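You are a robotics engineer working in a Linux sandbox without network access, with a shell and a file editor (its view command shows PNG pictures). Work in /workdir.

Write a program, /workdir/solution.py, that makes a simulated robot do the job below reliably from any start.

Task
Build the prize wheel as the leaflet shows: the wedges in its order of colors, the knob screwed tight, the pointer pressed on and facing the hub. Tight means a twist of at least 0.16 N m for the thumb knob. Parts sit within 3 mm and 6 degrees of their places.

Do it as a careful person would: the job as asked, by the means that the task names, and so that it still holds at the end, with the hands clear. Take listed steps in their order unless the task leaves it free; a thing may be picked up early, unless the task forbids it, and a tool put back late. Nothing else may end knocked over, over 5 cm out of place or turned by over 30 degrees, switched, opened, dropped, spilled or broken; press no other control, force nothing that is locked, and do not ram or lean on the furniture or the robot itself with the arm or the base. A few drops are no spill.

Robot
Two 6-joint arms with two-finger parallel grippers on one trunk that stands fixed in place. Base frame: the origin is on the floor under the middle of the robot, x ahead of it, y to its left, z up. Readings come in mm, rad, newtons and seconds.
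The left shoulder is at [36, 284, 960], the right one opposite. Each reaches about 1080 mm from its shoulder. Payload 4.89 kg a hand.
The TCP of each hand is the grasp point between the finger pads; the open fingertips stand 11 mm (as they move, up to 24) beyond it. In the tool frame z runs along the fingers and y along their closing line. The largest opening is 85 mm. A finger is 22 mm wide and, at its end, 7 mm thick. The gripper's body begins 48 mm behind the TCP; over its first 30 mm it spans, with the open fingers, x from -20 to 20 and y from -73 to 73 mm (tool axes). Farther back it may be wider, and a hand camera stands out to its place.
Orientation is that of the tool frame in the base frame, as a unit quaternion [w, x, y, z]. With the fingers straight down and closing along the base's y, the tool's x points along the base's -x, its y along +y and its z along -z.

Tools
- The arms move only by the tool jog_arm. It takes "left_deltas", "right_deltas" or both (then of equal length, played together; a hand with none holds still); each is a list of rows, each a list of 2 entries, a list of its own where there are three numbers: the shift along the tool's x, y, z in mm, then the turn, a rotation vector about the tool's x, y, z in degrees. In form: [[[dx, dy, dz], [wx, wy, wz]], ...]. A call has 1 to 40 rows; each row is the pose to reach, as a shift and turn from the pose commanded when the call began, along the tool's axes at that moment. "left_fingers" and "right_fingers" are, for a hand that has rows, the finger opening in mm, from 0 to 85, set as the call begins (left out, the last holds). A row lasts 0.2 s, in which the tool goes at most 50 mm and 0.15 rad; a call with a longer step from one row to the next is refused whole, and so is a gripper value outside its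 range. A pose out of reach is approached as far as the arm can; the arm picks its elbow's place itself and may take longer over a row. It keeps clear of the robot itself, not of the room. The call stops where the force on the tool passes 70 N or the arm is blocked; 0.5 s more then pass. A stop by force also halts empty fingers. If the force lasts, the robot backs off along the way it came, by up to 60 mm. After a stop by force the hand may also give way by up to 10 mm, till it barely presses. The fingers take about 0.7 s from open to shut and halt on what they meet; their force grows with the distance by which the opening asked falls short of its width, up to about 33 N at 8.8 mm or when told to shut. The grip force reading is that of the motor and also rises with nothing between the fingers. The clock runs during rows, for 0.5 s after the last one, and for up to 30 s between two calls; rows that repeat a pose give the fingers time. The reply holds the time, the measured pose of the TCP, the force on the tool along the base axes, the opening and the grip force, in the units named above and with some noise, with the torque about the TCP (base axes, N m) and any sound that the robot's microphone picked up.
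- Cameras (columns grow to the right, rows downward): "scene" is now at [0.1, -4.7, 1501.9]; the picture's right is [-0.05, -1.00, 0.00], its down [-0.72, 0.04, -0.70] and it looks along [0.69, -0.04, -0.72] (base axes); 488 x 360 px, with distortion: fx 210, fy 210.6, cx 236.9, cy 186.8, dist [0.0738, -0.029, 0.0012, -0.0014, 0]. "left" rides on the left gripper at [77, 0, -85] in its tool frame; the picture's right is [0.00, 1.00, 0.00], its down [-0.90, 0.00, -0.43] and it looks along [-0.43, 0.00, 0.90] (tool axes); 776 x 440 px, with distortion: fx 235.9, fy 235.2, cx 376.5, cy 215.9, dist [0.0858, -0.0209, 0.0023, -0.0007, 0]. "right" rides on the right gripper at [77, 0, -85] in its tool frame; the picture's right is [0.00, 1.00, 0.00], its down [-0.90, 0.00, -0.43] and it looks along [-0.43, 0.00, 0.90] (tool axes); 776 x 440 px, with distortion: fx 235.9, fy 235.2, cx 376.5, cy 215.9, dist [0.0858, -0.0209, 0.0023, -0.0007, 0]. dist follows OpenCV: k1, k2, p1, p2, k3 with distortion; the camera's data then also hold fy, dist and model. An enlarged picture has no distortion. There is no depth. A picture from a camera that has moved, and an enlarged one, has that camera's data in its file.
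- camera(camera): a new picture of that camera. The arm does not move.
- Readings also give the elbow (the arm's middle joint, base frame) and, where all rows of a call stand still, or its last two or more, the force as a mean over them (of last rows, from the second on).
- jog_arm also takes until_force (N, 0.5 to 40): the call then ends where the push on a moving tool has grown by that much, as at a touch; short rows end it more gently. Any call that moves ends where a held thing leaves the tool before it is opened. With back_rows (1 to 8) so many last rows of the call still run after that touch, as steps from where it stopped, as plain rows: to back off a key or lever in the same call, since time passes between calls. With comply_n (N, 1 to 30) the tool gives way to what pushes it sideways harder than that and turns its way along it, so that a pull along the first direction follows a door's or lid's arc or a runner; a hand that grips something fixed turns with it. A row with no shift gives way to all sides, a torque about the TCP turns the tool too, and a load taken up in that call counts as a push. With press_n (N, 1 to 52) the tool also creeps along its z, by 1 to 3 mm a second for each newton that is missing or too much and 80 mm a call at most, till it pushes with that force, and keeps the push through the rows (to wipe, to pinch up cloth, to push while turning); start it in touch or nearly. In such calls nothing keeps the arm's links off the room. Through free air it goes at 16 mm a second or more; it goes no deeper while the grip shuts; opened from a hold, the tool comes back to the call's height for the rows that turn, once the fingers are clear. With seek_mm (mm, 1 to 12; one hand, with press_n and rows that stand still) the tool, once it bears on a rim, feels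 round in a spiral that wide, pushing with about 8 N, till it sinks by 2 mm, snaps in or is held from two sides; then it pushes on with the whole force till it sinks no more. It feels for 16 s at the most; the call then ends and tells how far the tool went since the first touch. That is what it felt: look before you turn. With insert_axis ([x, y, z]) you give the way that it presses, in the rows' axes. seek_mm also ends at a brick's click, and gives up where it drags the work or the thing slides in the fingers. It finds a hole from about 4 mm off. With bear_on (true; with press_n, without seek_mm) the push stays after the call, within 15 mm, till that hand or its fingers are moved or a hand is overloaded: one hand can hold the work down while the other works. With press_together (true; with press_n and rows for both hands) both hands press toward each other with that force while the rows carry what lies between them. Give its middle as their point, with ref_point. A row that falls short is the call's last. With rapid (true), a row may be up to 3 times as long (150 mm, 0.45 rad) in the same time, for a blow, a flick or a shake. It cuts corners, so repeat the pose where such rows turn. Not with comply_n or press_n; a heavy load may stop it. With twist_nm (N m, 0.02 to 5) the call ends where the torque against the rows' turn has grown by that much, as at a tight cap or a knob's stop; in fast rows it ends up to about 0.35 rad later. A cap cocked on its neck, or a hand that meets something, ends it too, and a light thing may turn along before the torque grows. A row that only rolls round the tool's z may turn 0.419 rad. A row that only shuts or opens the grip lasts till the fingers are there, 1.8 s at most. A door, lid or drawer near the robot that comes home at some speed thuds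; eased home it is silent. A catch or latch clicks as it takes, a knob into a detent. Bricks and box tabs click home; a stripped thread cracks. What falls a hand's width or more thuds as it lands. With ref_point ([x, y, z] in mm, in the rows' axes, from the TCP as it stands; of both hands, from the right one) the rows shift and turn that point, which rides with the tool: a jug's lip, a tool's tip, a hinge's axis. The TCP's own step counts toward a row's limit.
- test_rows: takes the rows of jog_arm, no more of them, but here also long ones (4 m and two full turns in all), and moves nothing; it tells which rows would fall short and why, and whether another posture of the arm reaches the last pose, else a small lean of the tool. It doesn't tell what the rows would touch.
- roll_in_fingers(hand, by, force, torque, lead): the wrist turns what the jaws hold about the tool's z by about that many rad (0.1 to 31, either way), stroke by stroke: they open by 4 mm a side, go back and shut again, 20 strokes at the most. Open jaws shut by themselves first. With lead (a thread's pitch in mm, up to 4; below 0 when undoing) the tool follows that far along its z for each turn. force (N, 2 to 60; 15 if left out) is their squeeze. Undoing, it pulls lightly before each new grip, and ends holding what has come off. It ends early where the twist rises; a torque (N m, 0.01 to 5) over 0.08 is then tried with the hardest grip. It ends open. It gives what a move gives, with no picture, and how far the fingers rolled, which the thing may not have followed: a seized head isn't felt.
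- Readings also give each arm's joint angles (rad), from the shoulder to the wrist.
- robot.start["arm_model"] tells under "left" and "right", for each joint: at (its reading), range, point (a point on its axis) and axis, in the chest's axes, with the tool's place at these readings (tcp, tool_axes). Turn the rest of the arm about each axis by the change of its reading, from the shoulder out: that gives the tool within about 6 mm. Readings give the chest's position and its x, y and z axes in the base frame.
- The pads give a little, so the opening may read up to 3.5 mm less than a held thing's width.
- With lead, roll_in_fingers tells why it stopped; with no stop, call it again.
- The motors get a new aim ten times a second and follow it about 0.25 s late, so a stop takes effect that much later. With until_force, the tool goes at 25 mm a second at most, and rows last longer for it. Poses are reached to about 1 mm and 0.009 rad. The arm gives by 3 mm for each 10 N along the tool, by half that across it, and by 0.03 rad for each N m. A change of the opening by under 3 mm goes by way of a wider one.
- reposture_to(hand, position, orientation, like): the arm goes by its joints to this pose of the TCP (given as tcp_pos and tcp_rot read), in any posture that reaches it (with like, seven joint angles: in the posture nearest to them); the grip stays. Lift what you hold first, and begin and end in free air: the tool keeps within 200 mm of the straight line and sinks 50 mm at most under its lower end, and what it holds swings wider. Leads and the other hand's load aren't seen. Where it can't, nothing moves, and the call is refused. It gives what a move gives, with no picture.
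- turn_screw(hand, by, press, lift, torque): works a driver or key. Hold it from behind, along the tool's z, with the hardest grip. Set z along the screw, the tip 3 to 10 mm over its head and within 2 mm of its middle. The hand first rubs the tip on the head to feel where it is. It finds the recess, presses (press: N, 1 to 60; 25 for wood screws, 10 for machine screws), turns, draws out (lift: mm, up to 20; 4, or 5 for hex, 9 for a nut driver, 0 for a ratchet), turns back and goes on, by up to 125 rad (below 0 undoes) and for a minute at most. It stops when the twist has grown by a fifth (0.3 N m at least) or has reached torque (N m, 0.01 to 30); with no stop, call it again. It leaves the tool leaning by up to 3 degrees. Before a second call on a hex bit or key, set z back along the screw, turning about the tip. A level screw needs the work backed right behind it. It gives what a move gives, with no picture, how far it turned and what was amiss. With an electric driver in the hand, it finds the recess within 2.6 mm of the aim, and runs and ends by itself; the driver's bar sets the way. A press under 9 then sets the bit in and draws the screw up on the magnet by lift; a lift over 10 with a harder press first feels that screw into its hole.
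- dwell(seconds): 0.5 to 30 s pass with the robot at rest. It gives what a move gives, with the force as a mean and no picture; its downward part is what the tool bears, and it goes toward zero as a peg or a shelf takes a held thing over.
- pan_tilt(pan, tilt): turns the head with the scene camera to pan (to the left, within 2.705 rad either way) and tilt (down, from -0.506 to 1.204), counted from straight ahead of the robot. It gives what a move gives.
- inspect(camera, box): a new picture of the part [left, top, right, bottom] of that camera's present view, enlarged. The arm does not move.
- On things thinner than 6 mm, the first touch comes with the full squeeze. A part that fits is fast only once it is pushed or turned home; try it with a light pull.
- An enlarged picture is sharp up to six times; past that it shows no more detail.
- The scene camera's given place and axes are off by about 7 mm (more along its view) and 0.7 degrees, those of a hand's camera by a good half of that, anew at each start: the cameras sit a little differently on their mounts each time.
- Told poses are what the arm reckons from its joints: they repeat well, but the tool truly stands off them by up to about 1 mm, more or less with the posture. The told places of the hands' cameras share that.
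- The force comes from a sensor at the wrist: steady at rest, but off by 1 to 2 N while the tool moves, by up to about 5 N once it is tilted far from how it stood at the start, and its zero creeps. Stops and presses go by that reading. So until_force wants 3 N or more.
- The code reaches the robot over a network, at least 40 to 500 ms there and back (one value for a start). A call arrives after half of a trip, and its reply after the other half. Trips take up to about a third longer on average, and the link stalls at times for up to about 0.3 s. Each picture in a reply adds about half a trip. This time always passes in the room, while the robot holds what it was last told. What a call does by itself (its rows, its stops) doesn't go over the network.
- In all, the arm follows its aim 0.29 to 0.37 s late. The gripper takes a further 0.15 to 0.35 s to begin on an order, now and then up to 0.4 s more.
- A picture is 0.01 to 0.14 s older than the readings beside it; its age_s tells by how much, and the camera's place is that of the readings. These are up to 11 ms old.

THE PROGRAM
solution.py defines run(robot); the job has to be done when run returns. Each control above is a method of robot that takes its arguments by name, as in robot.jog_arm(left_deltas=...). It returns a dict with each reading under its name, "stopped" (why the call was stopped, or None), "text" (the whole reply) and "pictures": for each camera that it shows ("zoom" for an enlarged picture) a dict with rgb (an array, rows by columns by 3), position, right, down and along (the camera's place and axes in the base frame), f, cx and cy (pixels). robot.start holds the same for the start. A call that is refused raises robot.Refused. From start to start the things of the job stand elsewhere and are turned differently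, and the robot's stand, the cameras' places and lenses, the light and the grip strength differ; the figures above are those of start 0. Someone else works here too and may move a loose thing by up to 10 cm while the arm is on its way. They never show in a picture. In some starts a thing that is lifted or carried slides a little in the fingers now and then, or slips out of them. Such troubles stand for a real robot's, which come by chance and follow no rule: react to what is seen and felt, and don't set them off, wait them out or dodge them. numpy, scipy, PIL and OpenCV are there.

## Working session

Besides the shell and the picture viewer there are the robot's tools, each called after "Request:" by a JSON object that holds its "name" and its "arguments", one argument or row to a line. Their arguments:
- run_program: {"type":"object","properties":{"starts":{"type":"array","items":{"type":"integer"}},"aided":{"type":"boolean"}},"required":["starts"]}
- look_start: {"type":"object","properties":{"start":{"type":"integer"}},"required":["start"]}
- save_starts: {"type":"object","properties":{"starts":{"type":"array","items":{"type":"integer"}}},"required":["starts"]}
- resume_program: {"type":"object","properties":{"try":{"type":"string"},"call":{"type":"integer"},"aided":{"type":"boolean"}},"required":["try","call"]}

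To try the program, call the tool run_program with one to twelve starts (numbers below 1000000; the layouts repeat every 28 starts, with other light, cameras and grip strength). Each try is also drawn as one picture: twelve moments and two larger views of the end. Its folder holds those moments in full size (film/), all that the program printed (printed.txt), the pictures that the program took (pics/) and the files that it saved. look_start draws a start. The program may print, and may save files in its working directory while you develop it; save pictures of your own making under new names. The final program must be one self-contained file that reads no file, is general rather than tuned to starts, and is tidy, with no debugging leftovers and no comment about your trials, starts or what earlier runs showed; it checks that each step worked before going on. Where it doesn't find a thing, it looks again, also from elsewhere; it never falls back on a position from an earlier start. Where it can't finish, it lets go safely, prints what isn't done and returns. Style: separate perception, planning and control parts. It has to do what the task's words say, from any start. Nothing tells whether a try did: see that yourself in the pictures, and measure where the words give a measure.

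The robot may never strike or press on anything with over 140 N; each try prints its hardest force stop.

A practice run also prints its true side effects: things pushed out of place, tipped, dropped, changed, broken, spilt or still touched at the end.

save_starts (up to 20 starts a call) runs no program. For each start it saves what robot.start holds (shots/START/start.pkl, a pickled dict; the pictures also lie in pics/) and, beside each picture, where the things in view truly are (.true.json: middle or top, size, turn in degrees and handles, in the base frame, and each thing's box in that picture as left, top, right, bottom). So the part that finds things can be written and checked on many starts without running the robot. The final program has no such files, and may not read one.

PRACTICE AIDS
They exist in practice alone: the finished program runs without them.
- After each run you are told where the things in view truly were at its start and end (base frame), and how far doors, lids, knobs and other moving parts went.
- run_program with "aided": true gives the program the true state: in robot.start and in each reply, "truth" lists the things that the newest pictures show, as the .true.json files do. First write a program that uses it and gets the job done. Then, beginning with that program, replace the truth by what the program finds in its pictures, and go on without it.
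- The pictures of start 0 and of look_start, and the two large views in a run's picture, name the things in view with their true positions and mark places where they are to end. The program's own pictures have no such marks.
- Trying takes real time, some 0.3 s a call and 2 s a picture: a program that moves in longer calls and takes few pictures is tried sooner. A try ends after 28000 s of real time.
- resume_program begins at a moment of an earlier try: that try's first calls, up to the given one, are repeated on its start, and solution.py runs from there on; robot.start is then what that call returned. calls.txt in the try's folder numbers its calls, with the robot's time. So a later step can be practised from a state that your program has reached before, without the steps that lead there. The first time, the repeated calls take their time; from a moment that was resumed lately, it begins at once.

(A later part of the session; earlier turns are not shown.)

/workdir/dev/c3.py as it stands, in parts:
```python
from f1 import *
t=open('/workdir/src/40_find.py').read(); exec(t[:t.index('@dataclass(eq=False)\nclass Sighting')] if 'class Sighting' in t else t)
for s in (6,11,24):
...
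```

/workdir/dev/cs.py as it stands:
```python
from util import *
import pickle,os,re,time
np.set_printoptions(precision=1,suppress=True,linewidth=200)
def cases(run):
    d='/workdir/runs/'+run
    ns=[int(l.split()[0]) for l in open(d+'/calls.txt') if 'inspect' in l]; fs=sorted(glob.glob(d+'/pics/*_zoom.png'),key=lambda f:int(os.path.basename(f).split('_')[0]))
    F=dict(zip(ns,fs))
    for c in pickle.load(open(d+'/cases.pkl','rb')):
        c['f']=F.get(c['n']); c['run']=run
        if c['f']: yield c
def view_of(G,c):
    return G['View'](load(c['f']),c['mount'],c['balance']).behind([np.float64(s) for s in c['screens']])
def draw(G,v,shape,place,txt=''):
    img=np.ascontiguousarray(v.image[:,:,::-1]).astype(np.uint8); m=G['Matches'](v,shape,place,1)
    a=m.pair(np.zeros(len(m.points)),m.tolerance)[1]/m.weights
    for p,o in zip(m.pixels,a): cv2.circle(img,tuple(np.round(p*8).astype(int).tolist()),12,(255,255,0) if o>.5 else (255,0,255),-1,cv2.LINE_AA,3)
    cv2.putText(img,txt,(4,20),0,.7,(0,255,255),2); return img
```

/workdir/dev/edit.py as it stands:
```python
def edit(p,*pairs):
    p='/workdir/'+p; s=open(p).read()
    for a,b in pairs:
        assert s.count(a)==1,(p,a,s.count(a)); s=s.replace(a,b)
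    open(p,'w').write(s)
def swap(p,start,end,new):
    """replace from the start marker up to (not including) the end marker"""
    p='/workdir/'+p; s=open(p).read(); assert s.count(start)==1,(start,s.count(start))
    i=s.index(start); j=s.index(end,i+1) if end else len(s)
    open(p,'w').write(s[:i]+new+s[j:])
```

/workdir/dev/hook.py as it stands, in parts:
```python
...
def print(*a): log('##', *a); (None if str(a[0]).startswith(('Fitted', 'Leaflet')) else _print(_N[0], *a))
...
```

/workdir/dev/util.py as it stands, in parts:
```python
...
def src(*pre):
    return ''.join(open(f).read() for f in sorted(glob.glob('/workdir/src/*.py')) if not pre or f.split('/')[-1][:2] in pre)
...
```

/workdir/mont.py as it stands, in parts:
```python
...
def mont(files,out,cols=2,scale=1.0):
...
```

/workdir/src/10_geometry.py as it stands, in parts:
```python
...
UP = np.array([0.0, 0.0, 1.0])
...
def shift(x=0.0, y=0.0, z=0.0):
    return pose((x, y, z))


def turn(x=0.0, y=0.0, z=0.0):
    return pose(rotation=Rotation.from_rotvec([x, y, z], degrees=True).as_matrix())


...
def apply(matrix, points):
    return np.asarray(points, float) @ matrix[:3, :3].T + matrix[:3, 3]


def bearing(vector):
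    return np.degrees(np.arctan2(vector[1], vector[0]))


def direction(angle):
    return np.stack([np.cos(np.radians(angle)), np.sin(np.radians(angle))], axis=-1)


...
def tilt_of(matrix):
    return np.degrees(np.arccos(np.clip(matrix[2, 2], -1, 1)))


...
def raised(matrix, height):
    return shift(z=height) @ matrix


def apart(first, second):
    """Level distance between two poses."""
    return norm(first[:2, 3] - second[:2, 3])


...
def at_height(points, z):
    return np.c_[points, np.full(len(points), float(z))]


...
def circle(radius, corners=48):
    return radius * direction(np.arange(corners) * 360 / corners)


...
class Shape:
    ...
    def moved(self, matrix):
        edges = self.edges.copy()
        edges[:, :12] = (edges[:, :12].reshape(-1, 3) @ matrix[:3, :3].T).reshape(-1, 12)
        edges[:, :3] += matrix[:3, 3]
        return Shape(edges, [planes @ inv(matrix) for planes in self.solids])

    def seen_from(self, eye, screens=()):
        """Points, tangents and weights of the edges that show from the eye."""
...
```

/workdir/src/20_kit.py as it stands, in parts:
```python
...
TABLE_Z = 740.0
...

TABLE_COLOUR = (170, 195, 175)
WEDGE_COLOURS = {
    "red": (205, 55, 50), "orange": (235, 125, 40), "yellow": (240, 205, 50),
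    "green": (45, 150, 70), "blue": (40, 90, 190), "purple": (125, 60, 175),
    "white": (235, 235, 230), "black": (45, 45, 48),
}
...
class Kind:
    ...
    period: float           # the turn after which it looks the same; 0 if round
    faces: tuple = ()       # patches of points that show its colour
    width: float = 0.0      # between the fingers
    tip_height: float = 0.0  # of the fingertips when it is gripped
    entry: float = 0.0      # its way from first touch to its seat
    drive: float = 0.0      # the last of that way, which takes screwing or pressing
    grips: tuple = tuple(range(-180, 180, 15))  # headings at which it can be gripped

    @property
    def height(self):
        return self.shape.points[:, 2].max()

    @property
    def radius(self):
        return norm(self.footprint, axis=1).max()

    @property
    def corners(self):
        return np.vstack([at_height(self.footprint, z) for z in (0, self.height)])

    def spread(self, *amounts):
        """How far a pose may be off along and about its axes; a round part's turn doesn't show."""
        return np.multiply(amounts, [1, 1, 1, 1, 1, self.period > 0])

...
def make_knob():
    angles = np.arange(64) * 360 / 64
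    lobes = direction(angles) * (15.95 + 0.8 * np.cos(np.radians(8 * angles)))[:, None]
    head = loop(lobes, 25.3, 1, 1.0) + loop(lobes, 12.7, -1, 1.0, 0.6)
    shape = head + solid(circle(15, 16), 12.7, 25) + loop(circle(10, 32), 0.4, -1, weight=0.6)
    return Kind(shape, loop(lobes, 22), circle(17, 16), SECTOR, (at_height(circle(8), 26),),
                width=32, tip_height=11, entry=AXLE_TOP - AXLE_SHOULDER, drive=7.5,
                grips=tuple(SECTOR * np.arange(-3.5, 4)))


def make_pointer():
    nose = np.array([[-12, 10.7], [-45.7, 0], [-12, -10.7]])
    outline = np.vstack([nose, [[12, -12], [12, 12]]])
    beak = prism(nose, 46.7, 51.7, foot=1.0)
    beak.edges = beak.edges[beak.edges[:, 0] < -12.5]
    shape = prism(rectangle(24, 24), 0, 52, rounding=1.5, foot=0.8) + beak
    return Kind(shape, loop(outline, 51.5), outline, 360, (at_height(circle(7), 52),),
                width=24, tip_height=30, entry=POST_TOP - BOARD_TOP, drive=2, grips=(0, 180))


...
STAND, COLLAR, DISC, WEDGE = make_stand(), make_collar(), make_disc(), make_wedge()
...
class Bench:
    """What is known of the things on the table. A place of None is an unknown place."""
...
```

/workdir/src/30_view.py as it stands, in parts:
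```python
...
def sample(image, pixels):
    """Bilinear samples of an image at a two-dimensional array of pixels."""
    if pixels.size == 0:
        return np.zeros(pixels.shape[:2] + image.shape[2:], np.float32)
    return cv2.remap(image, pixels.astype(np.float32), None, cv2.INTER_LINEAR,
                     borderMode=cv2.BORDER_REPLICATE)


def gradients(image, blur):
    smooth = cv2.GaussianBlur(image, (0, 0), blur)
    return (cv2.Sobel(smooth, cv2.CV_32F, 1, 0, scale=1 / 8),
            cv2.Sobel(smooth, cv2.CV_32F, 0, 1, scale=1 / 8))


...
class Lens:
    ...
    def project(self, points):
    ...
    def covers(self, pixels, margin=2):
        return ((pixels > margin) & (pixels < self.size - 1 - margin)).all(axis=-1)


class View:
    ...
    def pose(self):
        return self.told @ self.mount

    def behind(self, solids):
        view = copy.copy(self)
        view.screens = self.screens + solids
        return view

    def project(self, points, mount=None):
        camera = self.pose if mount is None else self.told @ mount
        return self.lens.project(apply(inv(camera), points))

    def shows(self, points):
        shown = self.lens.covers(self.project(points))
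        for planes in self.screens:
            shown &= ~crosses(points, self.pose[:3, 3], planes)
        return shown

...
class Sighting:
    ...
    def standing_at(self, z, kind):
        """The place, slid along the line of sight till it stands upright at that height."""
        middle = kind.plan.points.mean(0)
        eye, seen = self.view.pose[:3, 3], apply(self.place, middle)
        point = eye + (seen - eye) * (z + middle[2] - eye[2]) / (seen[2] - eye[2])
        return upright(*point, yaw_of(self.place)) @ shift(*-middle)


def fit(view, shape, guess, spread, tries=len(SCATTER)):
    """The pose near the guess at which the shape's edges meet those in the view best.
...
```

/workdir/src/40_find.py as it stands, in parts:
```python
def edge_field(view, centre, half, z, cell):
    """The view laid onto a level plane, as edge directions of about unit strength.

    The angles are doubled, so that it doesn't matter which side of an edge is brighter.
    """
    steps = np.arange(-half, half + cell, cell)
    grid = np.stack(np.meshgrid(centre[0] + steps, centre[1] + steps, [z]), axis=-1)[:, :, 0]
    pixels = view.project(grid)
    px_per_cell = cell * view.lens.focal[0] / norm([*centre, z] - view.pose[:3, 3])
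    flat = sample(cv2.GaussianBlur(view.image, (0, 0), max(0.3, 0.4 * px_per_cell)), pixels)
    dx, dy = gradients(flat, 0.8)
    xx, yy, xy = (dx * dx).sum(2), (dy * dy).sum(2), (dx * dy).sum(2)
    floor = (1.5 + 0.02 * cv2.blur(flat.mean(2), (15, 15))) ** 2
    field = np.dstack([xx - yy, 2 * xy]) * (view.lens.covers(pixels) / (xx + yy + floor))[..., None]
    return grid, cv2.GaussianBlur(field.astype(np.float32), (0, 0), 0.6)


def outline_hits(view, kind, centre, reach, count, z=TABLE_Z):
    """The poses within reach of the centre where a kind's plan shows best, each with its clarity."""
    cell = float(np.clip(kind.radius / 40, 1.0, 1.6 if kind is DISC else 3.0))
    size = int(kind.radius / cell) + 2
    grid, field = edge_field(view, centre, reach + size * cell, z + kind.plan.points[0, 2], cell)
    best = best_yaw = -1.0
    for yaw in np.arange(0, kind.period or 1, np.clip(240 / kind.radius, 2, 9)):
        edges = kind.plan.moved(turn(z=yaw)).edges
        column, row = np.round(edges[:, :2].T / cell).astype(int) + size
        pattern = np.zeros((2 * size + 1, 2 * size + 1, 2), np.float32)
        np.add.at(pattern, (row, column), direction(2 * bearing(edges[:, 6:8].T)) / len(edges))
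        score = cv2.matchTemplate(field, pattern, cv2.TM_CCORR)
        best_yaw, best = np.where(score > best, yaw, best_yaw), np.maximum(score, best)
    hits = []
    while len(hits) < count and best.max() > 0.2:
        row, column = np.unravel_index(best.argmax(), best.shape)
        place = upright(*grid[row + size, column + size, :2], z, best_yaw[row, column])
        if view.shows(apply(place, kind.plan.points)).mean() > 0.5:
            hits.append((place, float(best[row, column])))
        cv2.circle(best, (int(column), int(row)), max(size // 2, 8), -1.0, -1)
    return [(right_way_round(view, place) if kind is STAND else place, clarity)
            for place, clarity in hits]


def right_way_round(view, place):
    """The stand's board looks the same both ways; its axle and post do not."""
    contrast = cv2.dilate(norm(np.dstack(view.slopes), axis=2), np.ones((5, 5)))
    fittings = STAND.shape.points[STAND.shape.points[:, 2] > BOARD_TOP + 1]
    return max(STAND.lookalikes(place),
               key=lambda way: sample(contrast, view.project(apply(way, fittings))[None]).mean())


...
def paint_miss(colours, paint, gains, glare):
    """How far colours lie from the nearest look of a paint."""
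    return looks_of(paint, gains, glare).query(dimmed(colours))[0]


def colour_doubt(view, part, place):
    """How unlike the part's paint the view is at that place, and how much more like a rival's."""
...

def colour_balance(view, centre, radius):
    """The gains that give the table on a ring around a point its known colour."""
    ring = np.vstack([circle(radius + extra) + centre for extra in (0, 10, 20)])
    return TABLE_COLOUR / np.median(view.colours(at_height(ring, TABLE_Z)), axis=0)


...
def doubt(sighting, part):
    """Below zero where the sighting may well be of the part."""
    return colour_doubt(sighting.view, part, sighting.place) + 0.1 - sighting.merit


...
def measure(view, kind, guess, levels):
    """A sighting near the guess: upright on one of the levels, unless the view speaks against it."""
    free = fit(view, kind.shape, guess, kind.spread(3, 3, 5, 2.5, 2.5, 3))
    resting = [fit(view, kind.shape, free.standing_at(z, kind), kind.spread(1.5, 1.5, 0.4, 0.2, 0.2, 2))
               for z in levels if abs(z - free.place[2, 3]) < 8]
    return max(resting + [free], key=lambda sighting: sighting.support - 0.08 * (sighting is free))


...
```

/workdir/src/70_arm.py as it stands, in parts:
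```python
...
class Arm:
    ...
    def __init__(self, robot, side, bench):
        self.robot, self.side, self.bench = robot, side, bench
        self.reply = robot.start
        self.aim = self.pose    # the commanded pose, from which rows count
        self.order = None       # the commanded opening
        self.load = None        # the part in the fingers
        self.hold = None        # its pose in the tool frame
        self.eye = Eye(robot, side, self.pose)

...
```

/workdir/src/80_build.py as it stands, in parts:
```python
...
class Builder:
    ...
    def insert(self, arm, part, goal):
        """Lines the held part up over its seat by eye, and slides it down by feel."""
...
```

Request:
{"name": "run_program", "arguments": {
  "starts": [57,60,61,64],
  "aided": true
}}

```text
start 57: the program ran to its end; ended at 326 s after 168 calls; force stops 0; side effects: wheel white on the floor; picture: runs/014_start57/film.png
truly, at the start (base frame, mm): wheel stand middle [745.0, 44.0, 778.0], turned -90.0 degrees; glide collar middle [583.0, 224.0, 745.0], turned -92.0 degrees; ribbed disc middle [809.0, 363.0, 754.0], turned 106.0 degrees; red wedge middle [836.0, -426.0, 753.0], turned 55.0 degrees; white wedge middle [553.0, -38.0, 753.0], turned 51.0 degrees; blue wedge middle [584.0, -436.0, 753.0], turned 93.0 degrees; yellow wedge middle [622.0, -286.0, 753.0], turned -171.0 degrees; purple wedge middle [960.0, -140.0, 753.0], turned 9.0 degrees; green wedge middle [918.0, -251.0, 753.0], turned 25.0 degrees; black wedge middle [784.0, -238.0, 753.0], turned 53.0 degrees; orange wedge middle [658.0, -183.0, 753.0], turned -167.0 degrees; hub cover middle [606.0, 439.0, 749.0], turned 47.0 degrees; thumb knob middle [624.0, 520.0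, 753.0], turned 155.0 degrees; arrow pointer middle [641.0, 322.0, 766.0], turned 126.0 degrees
truly, at the end (base frame, mm): wheel stand middle [745.0, 44.0, 778.0], turned -90.0 degrees; glide collar middle [583.0, 224.0, 745.0], turned -92.0 degrees; ribbed disc middle [809.0, 363.0, 754.0], turned 106.0 degrees; red wedge middle [836.0, -426.0, 753.0], turned 55.0 degrees; white wedge middle [-21.0, 627.0, 13.0], turned 118.0 degrees; blue wedge middle [584.0, -436.0, 753.0], turned 93.0 degrees; yellow wedge middle [622.0, -286.0, 753.0], turned -171.0 degrees; purple wedge middle [960.0, -140.0, 753.0], turned 9.0 degrees; green wedge middle [918.0, -251.0, 753.0], turned 25.0 degrees; black wedge middle [784.0, -238.0, 753.0], turned 53.0 degrees; orange wedge middle [658.0, -183.0, 753.0], turned -167.0 degrees; hub cover middle [658.0, 460.0, 749.0], turned 37.0 degrees; thumb knob middle [772.0, 388.0, 760.0], turned 163.0 degrees; arrow pointer middle [588.0, 308.0, 752.0], turned 98.0 degrees; leaflet middle [1080.0, 154.0, 873.0], turned -80.0 degrees
56 pointer [90]
69 knob [67]
108 hub cover ['the hub cover is not where it was', 0, 0, 0]
168 white wedge [0, 148, 'no hand can look there', 'no grasp gets it to its seat', "the fingers don't hold it"]
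calls 168 cpu 114 wall 392

start 60: the program ran to its end; ended at 256 s after 114 calls; force stops 0; side effects: wheel knob on the floor; picture: runs/014_start60/film.png
truly, at the start (base frame, mm): wheel stand middle [797.0, 14.0, 778.0], turned -91.0 degrees; glide collar middle [630.0, 48.0, 745.0], turned 5.0 degrees; ribbed disc middle [895.0, 308.0, 754.0], turned 104.0 degrees; red wedge middle [784.0, -292.0, 753.0], turned 0.0 degrees; white wedge middle [669.0, -194.0, 753.0], turned 160.0 degrees; blue wedge middle [882.0, -292.0, 753.0], turned -86.0 degrees; yellow wedge middle [731.0, -425.0, 753.0], turned -111.0 degrees; purple wedge middle [770.0, -172.0, 753.0], turned -2.0 degrees; green wedge middle [915.0, -173.0, 753.0], turned 81.0 degrees; black wedge middle [676.0, -321.0, 753.0], turned -5.0 degrees; orange wedge middle [907.0, -401.0, 753.0], turned 83.0 degrees; hub cover middle [690.0, 309.0, 749.0], turned 93.0 degrees; thumb knob middle [676.0, 397.0, 753.0], turned -11.0 degrees; arrow pointer middle [730.0, 527.0, 766.0], turned -155.0 degrees
truly, at the end (base frame, mm): wheel stand middle [797.0, 14.0, 778.0], turned -91.0 degrees; glide collar middle [630.0, 48.0, 745.0], turned 5.0 degrees; ribbed disc middle [895.0, 308.0, 754.0], turned 104.0 degrees; red wedge middle [784.0, -292.0, 753.0], turned 0.0 degrees; white wedge middle [669.0, -194.0, 753.0], turned 160.0 degrees; blue wedge middle [882.0, -292.0, 753.0], turned -86.0 degrees; yellow wedge middle [731.0, -425.0, 753.0], turned -111.0 degrees; purple wedge middle [770.0, -172.0, 753.0], turned -2.0 degrees; green wedge middle [915.0, -173.0, 753.0], turned 81.0 degrees; black wedge middle [676.0, -321.0, 753.0], turned -5.0 degrees; orange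 wedge middle [907.0, -401.0, 753.0], turned 83.0 degrees; hub cover middle [690.0, 309.0, 749.0], turned 93.0 degrees; thumb knob middle [282.0, 406.0, 14.0], turned -146.0 degrees; arrow pointer middle [707.0, 430.0, 769.0], turned 118.0 degrees
55 pointer [90]
114 (plan_lookout(B, arm.side, T[:3, 3] + [*rng.normal(size=2) * reach / 4, 12], dist), 85)
               ~~~~~~~~~~~~^^^^^^^^^^^^^^^^^^^^^^^^^^^^^^^^^^^^^^^^^^^^^^^^^^^^^^^^^^^^^^^^^^^^^
  File "solution.py", line 1098, in plan_lookout
    raise Setback("no hand can look there")
<run_path>.Setback: no hand can look there

During handling of the above exception, another exception occurred:

Traceback (most recent call last):
  File "solution.py", line 1780, in run
    try: extra(b); b.build()
         ~~~~~^^^
  File "solution.py", line 1805, in extra
    res.append(str(e)); b.regroup(part)
                        ~~~~~~~~~^^^^^^
  File "solution.py", line 1495, in regroup
    self.scout.scour(part, hints)
    ~~~~~~~~~~~~~~~~^^^^^^^^^^^^^
  File "solution.py", line 1409, in scour
    raise Setback(f"the {part.name} is nowhere to be seen")
<run_path>.Setback: the knob is nowhere to be seen

calls 114 cpu 76 wall 293

start 61: the program ran to its end; ended at 203 s after 89 calls; force stops 0; side effects: wheel knob on the floor; picture: runs/014_start61/film.png
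truly, at the start (base frame, mm): wheel stand middle [793.0, -12.0, 778.0], turned 2.0 degrees; glide collar middle [600.0, -90.0, 745.0], turned -9.0 degrees; ribbed disc middle [814.0, 283.0, 754.0], turned 7.0 degrees; red wedge middle [731.0, -341.0, 753.0], turned 3.0 degrees; white wedge middle [602.0, -198.0, 753.0], turned 113.0 degrees; blue wedge middle [983.0, -345.0, 753.0], turned 125.0 degrees; yellow wedge middle [609.0, -521.0, 753.0], turned 18.0 degrees; purple wedge middle [757.0, -175.0, 753.0], turned 0.0 degrees; green wedge middle [895.0, -185.0, 753.0], turned 99.0 degrees; black wedge middle [616.0, -346.0, 753.0], turned -35.0 degrees; orange wedge middle [851.0, -349.0, 753.0], turned 7.0 degrees; hub cover middle [631.0, 208.0, 749.0], turned 8.0 degrees; thumb knob middle [573.0, 57.0, 753.0], turned -26.0 degrees; arrow pointer middle [645.0, 416.0, 766.0], turned -103.0 degrees
truly, at the end (base frame, mm): wheel stand middle [793.0, -12.0, 778.0], turned 2.0 degrees; glide collar middle [600.0, -90.0, 745.0], turned -9.0 degrees; ribbed disc middle [814.0, 283.0, 754.0], turned 7.0 degrees; red wedge middle [731.0, -341.0, 753.0], turned 3.0 degrees; white wedge middle [602.0, -198.0, 753.0], turned 113.0 degrees; blue wedge middle [983.0, -345.0, 753.0], turned 125.0 degrees; yellow wedge middle [609.0, -521.0, 753.0], turned 18.0 degrees; purple wedge middle [757.0, -175.0, 753.0], turned 0.0 degrees; green wedge middle [895.0, -185.0, 753.0], turned 99.0 degrees; black wedge middle [616.0, -346.0, 753.0], turned -35.0 degrees; orange wedge middle [851.0, -349.0, 753.0], turned 7.0 degrees; hub cover middle [631.0, 208.0, 749.0], turned 8.0 degrees; thumb knob middle [-97.0, 586.0, 13.0], turned 71.0 degrees; arrow pointer middle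 [715.0, 334.0, 755.0], turned 143.0 degrees
64 pointer [0, 90]
89 
    try: extra(b); b.build()
         ~~~~~^^^
  File "solution.py", line 1805, in extra
    res.append(str(e)); b.regroup(part)
                        ~~~~~~~~~^^^^^^
  File "solution.py", line 1495, in regroup
    self.scout.scour(part, hints)
    ~~~~~~~~~~~~~~~~^^^^^^^^^^^^^
  File "solution.py", line 1399, in scour
    arm = self.nearest_arm(spot)
  File "solution.py", line 1289, in nearest_arm
    return self.take_arm("left" if point[1] > 0 else "right")
           ~~~~~~~~~~~~~^^^^^^^^^^^^^^^^^^^^^^^^^^^^^^^^^^^^^
  File "solution.py", line 1285, in take_arm
    self.park(but=side)
    ~~~~~~~~~^^^^^^^^^^
  File "solution.py", line 1281, in park
    arm.travel(rest_pose(side))
    ~~~~~~~~~~^^^^^^^^^^^^^^^^^
  File "solution.py", line 1247, in travel
    raise Setback(f"the {self.side} arm fell short ({self.reply['stopped']})")
<run_path>.Setback: the left arm fell short (None)

calls 89 cpu 50 wall 227

start 64: the program ran to its end; ended at 351 s after 171 calls; force stops 0; side effects: wheel black is still touched; picture: runs/014_start64/film.png
truly, at the start (base frame, mm): wheel stand middle [867.0, 48.0, 778.0], turned -89.0 degrees; glide collar middle [735.0, 276.0, 745.0], turned 31.0 degrees; ribbed disc middle [903.0, 325.0, 754.0], turned 95.0 degrees; red wedge middle [939.0, -406.0, 753.0], turned -155.0 degrees; white wedge middle [678.0, -69.0, 753.0], turned 17.0 degrees; blue wedge middle [822.0, -242.0, 753.0], turned 176.0 degrees; yellow wedge middle [749.0, -465.0, 753.0], turned 37.0 degrees; purple wedge middle [823.0, -144.0, 753.0], turned -87.0 degrees; green wedge middle [972.0, -167.0, 753.0], turned -163.0 degrees; black wedge middle [705.0,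 -178.0, 753.0], turned 93.0 degrees; orange wedge middle [915.0, -272.0, 753.0], turned 177.0 degrees; hub cover middle [688.0, 95.0, 749.0], turned 147.0 degrees; thumb knob middle [872.0, 486.0, 753.0], turned 90.0 degrees; arrow pointer middle [664.0, 294.0, 766.0], turned 68.0 degrees
truly, at the end (base frame, mm): wheel stand middle [867.0, 48.0, 778.0], turned -89.0 degrees; glide collar middle [735.0, 276.0, 745.0], turned 31.0 degrees; ribbed disc middle [903.0, 325.0, 754.0], turned 95.0 degrees; red wedge middle [939.0, -406.0, 753.0], turned -155.0 degrees; white wedge middle [683.0, -4.0, 753.0], turned 22.0 degrees; blue wedge middle [822.0, -242.0, 753.0], turned 176.0 degrees; yellow wedge middle [749.0, -465.0, 753.0], turned 37.0 degrees; purple wedge middle [823.0, -144.0, 753.0], turned -87.0 degrees; green wedge middle [972.0, -167.0, 753.0], turned -163.0 degrees; black wedge middle [711.0, -197.0, 753.0], turned 90.0 degrees; orange wedge middle [915.0, -272.0, 753.0], turned 177.0 degrees; hub cover middle [684.0, 129.0, 749.0], turned 142.0 degrees; thumb knob middle [904.0, 458.0, 753.0], turned -2.0 degrees; arrow pointer middle [714.0, 357.0, 752.0], turned 89.0 degrees
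13 Trouble with the kit: the white wedge is not where it was
84 pointer ["the fingers don't hold it", 90]
97 knob [180]
133 hub cover [0, 0, 0, 0]
171 ~~~~~~~^^^^^^^^^^^^^^^^^^^^^^^^^^^^^^^^^^^^^^^^^^^^^^^^^^^^^^^^^^^^^^
  File "solution.py", line 1584, in set_down
    arm.lower(goal @ inv(arm.hold), stride=3, beyond=5)
    ~~~~~~~~~^^^^^^^^^^^^^^^^^^^^^^^^^^^^^^^^^^^^^^^^^^
  File "solution.py", line 1732, in new
    t = time.process_time(); r = old(*a, **k); after(r, time.process_time() - t, *a); return r
                                 ~~~^^^^^^^^^
  File "solution.py", line 1235, in lower
    self.follow(glide(self.side, self.aim, raised(end, -beyond), stride), until_force=force)
    ~~~~~~~~~~~^^^^^^^^^^^^^^^^^^^^^^^^^^^^^^^^^^^^^^^^^^^^^^^^^^^^^^^^^^^^^^^^^^^^^^^^^^^^^
  File "solution.py", line 1223, in follow
    self.jog(tools[:count], gap, **options)
    ~~~~~~~~^^^^^^^^^^^^^^^^^^^^^^^^^^^^^^^
  File "solution.py", line 1216, in jog
    raise Setback("the fingers don't hold it")
<run_path>.Setback: the fingers don't hold it

calls 171 cpu 91 wall 393
```

```bash
cd /workdir && python3 - <<'E'
import sys; sys.path.insert(0,'dev')
from edit import *
swap('src/40_find.py','def edge_field','def right_way_round','''def flatten(view, plane, half, cell):
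    """A square grid on a plane, the view laid onto it, and where the view covers it."""
    steps = np.arange(-half, half + cell, cell)
    grid = apply(plane, np.stack(np.meshgrid(steps, steps, [0]), axis=-1)[:, :, 0])
    pixels = view.project(grid)
    px_per_cell = cell * view.lens.focal[0] / norm(plane[:3, 3] - view.eye)
    smooth = cv2.GaussianBlur(view.image, (0, 0), max(0.3, 0.4 * px_per_cell))
    return grid, sample(smooth, pixels), view.lens.covers(pixels)


class EdgeField:
    """A view's edges on a plane, for finding outlines of some radius within reach of its middle.

    The edges' angles are doubled, so that it doesn't matter which side of an edge is brighter.
    """

    def __init__(self, view, plane, reach, radius, cell):
        self.plane, self.cell, self.size = plane, cell, int(radius / cell) + 2
        grid, flat, covered = flatten(view, plane, reach + self.size * cell, cell)
        dx, dy = gradients(flat, 0.8)
        xx, yy, xy = (dx * dx).sum(2), (dy * dy).sum(2), (dx * dy).sum(2)
        floor = (1.5 + 0.02 * cv2.blur(flat.mean(2), (15, 15))) ** 2
        field = np.dstack([xx - yy, 2 * xy]) * (covered / (xx + yy + floor))[..., None]
        self.field = cv2.GaussianBlur(field.astype(np.float32), (0, 0), 0.6)
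        self.spots = grid[self.size:, self.size:]

    def hits(self, points, tangents, period, count):
        """The poses on the plane where an outline shows best, each with its clarity."""
        best = best_yaw = -1.0
        for yaw in np.arange(0, period or 1, np.clip(240 / (self.size * self.cell), 2, 9)):
            column, row, _ = np.round(apply(turn(z=yaw), points).T / self.cell).astype(int)
            pattern = np.zeros((2 * self.size + 1, 2 * self.size + 1, 2), np.float32)
            np.add.at(pattern, (row + self.size, column + self.size),
                      -direction(2 * (bearing(tangents.T) + yaw)) / len(points))
            score = cv2.matchTemplate(self.field, pattern, cv2.TM_CCORR)
            best_yaw, best = np.where(score > best, yaw, best_yaw), np.maximum(score, best)
        return [(pose(self.spots[at], self.plane[:3, :3]) @ turn(z=best_yaw[at]), float(best[at]))
                for at in peaks_of(best, count, max(self.size // 2, 8), 0.2)]


def peaks_of(scores, count, spacing, least):
    """The rows and columns of the highest scores that lie apart."""
    scores, peaks = scores.copy(), []
    while len(peaks) < count and scores.max() > least:
        row, column = divmod(int(scores.argmax()), scores.shape[1])
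        peaks.append((row, column))
        cv2.circle(scores, (column, row), spacing, least, -1)
    return peaks


def level_hits(view, kind, centre, reach, count, z=TABLE_Z):
    """Upright poses within reach of the centre where a kind's plan shows, each with its clarity."""
    cell = float(np.clip(kind.radius / 40, 1.0, 1.6 if kind is DISC else 3.0))
    points, tangents, top = kind.plan.points, kind.plan.edges[:, 3:6], kind.plan.points[0, 2]
    field = EdgeField(view, shift(*centre, z + top), reach, kind.radius, cell)
    hits = [(raised(place, -top), clarity)
            for place, clarity in field.hits(points, tangents, kind.period, count)]
    return [(right_way_round(view, place) if kind is STAND else place, clarity)
            for place, clarity in hits if view.shows(apply(place, points)).mean() > 0.5]


def tumbled_hits(view, kind, point):
    """Tilted poses about a point at which a kind's outline shows, each with its clarity."""
    distance, middle = norm(view.eye - point), kind.shape.points.mean(0)
    plane = pose(point, Rotation.align_vectors(view.eye - point, UP)[0].as_matrix())
    radius = 1.1 * norm(kind.shape.points - middle, axis=1).max()
    field = EdgeField(view, plane, 25, radius, radius / 30)
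    hits = []
    for tilt in range(15, 100 if kind.height > kind.radius else 50, 15):
        for axis in circle(tilt, int(24 * np.sin(np.radians(tilt)))) if kind.period == 360 else circle(tilt, 12):
            for yaw in range(0, int(kind.period) or 1, 45):
                stance = pose(rotation=plane[:3, :3].T) @ turn(*axis) @ turn(z=yaw) @ shift(*-middle)
                points, tangents, _ = kind.shape.moved(stance).seen_from(distance * UP)
                points = points * distance / (distance - points[:, 2:])
                hits += [(place @ stance, clarity) for place, clarity in field.hits(points, tangents, 45, 1)]
    return hits


''')
s=open('src/40_find.py').read().replace('outline_hits','level_hits'); open('src/40_find.py','w').write(s)
s=open('src/30_view.py').read().replace('self.view.pose[:3, 3]','self.view.eye').replace('view.pose[:3, 3]','view.eye').replace('self.pose[:3, 3]','self.eye').replace('''    def behind(self''','''    @property
    def eye(self):
        return self.pose[:3, 3]

    def behind(self'''); open('src/30_view.py','w').write(s)
swap('src/40_find.py','def tumbled_hits','def right_way_round','''def tumbled_hits(view, kind, point):
    """Tilted poses about a point at which a kind's outline shows, each with its clarity."""
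    distance, middle = norm(view.eye - point), kind.shape.points.mean(0)
    plane = pose(point, Rotation.align_vectors(view.eye - point, UP)[0].as_matrix())
    radius = 1.1 * norm(kind.shape.points - middle, axis=1).max()
    field = EdgeField(view, plane, 25, radius, radius / 30)
    steepest = 105 if kind.height > kind.radius else 50     # tall parts topple, flat ones lean
    hits = []
    for tilt in np.arange(0, steepest + tilt_of(plane), 16):
        for axis in circle(tilt, 1 + int(22 * np.sin(np.radians(tilt)) * kind.period / 360)):
            stance = turn(*axis) @ shift(*-middle)
            points, tangents, _ = kind.shape.moved(stance).seen_from(distance * UP)
            points = points * distance / (distance - points[:, 2:])
            hits += [(place @ stance, clarity) for place, clarity in field.hits(points, tangents, 360, 1)]
    return [hit for hit in hits if tilt_of(hit[0]) < steepest]


''')
edit('src/40_find.py',
('''def colour_balance(''','''def paint_spots(view, part, reach, z):
    """Points at a height, within reach of the part's last place, where its paint shows."""
    grid, flat, _ = flatten(view, shift(*part.place[:2, 3], z), reach + 20, 3)
    paints = {part.colour, TABLE_COLOUR, BOARD_COLOUR, *WEDGE_COLOURS.values()}
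    misses = {paint: paint_miss(flat * view.balance, paint, (0.45, 1.5), 100) for paint in paints}
    painted = misses[part.colour] < np.minimum(np.min(list(misses.values()), axis=0) + 8, 40)
    painted &= view.shows(grid.reshape(-1, 3)).reshape(painted.shape)
    share = cv2.GaussianBlur(np.float32(painted), (0, 0), 4, borderType=cv2.BORDER_CONSTANT)
    return [grid[at] for at in peaks_of(share, 3, 15, 0.4)]


def colour_balance('''))
edit('src/20_kit.py',("TABLE_COLOUR = (170, 195, 175)","TABLE_COLOUR, BOARD_COLOUR = (170, 195, 175), (95, 65, 45)"),
("(at_height(circle(7), 52),)","(at_height(circle(6), 45),)"),("(at_height(circle(8), 26),)","(at_height(circle(8), 22),)"))
E
cat > dev/t1.py <<'E'
from cs import *
exec(src('10','20','30','40')); G=globals()
B=Bench(); P={p.name:p for p in B.parts}; out=[]
C=[c for s in (57,60,61,64) for c in cases('014_start%d'%s) if c['what']=='lost']+[c for c in cases('013_start63') if c['n'] in (227,229)]
for c in C:
    p=P[c['name']]; p.place=c['place']; v=view_of(G,c); t=time.time()
    spots=[q for z in (755,795) for q in paint_spots(v,p,110,z)]
    hits=[h for q in spots for h in tumbled_hits(v,p.kind,q)]
    hits.sort(key=lambda hit: colour_doubt(v, p, hit[0]) - hit[1]); t1=time.time()-t
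    R=[fit(v,p.kind.shape,h[0],p.kind.spread(6,6,6,8,8,6)) for h in hits[:6]]
    R=[measure(v,p.kind,r.place,[]) for r in R]
    img=np.ascontiguousarray(v.image[:,:,::-1]).astype(np.uint8)
    if R:
        r=min(R,key=lambda r:doubt(r,p)); img=draw(G,v,p.kind.shape,r.place,'%s %d'%(c['run'][9:],c['n']))
        print(c['run'][9:],c['n'],c['name'],'true tilt',c['true'][1],len(spots),'%.1f %.1fs'%(t1,time.time()-t),' '.join('%.2f>%.2f/%.0f'%(h[1],x.support,tilt_of(x.place)) for h,x in zip(hits,R)),'low %.1f'%apply(r.place,p.kind.shape.points)[:,2].min(),'doubt %.2f'%doubt(r,p))
    for q in spots: cv2.circle(img,tuple(v.project(q).astype(int).tolist()),6,(0,255,255),2)
    out.append(img)
mont(out,'/tmp/m.png',4,.52)
E
cd dev && python3 t1.py
```

```text
57 54 pointer true tilt 90 2 19.1 19.4s 0.80>0.82/89 0.78>0.81/89 0.77>0.65/100 0.74>0.67/89 0.74>0.63/99 0.74>0.69/82 low 737.9 doubt -0.71
57 56 pointer true tilt 90 2 23.4 23.9s 0.79>0.63/89 0.74>0.75/100 0.71>0.89/90 0.71>0.90/90 0.68>0.76/88 0.68>0.90/90 low 739.3 doubt -0.79
57 67 knob true tilt 67 2 2.8 3.1s 0.61>0.55/72 0.62>0.48/27 0.62>0.50/26 0.63>0.48/72 0.62>0.53/72 0.58>0.46/33 low 779.0 doubt -0.44
57 69 knob true tilt 67 3 4.8 5.1s 0.67>0.51/27 0.67>0.51/27 0.64>0.42/17 0.56>0.45/48 0.56>0.47/40 0.60>0.89/68 low 744.0 doubt -0.73
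60 53 pointer true tilt 90 2 25.1 25.5s 0.76>0.89/90 0.69>0.49/67 0.70>0.67/96 0.68>0.58/37 0.69>0.64/88 0.69>0.58/95 low 735.3 doubt -0.74
60 55 pointer true tilt 90 2 25.6 25.9s 0.76>0.87/90 0.74>0.74/90 0.74>0.42/51 0.73>0.87/90 0.70>0.63/93 0.71>0.48/89 low 737.9 doubt -0.73
61 62 pointer true tilt 90 2 21.2 21.5s 0.79>0.82/91 0.77>0.73/83 0.74>0.84/82 0.72>0.60/95 0.73>0.83/91 0.72>0.65/92 low 732.0 doubt -0.70
61 64 pointer true tilt 90 2 25.1 25.5s 0.72>0.49/95 0.71>0.52/61 0.71>0.85/90 0.70>0.62/67 0.70>0.89/90 0.70>0.85/90 low 706.5 doubt -0.73
64 82 pointer true tilt 90 2 21.6 22.0s 0.78>0.87/89 0.74>0.76/100 0.74>0.86/89 0.74>0.52/70 0.73>0.68/99 0.73>0.59/68 low 738.2 doubt -0.70
64 84 pointer true tilt 90 2 25.0 25.4s 0.78>0.85/90 0.71>0.85/90 0.72>0.86/96 0.69>0.84/89 0.70>0.84/89 0.69>0.86/90 low 738.8 doubt -0.71
64 95 knob true tilt 180 2 2.7 2.9s 0.77>0.75/46 0.77>0.75/46 0.78>0.82/10 0.77>0.74/32 0.75>0.59/33 0.72>0.61/25 low 729.4 doubt -0.62
64 97 knob true tilt 180 1 1.4 1.7s 0.77>0.64/52 0.77>0.62/52 0.73>0.84/2 0.72>0.74/10 0.69>0.48/49 0.67>0.59/40 low 728.6 doubt -0.66
63 227 purple wedge true tilt 21 2 13.3 13.8s 0.66>0.83/20 0.64>0.83/20 0.63>0.83/20 0.63>0.83/21 0.60>0.56/37 0.60>0.64/37 low 781.8 doubt -0.68
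63 229 purple wedge true tilt 21 1 8.0 8.4s 0.40>0.30/33 0.39>0.39/18 0.45>0.61/23 0.41>0.19/22 0.44>0.17/18 0.39>0.28/27 low 761.4 doubt -0.40
```

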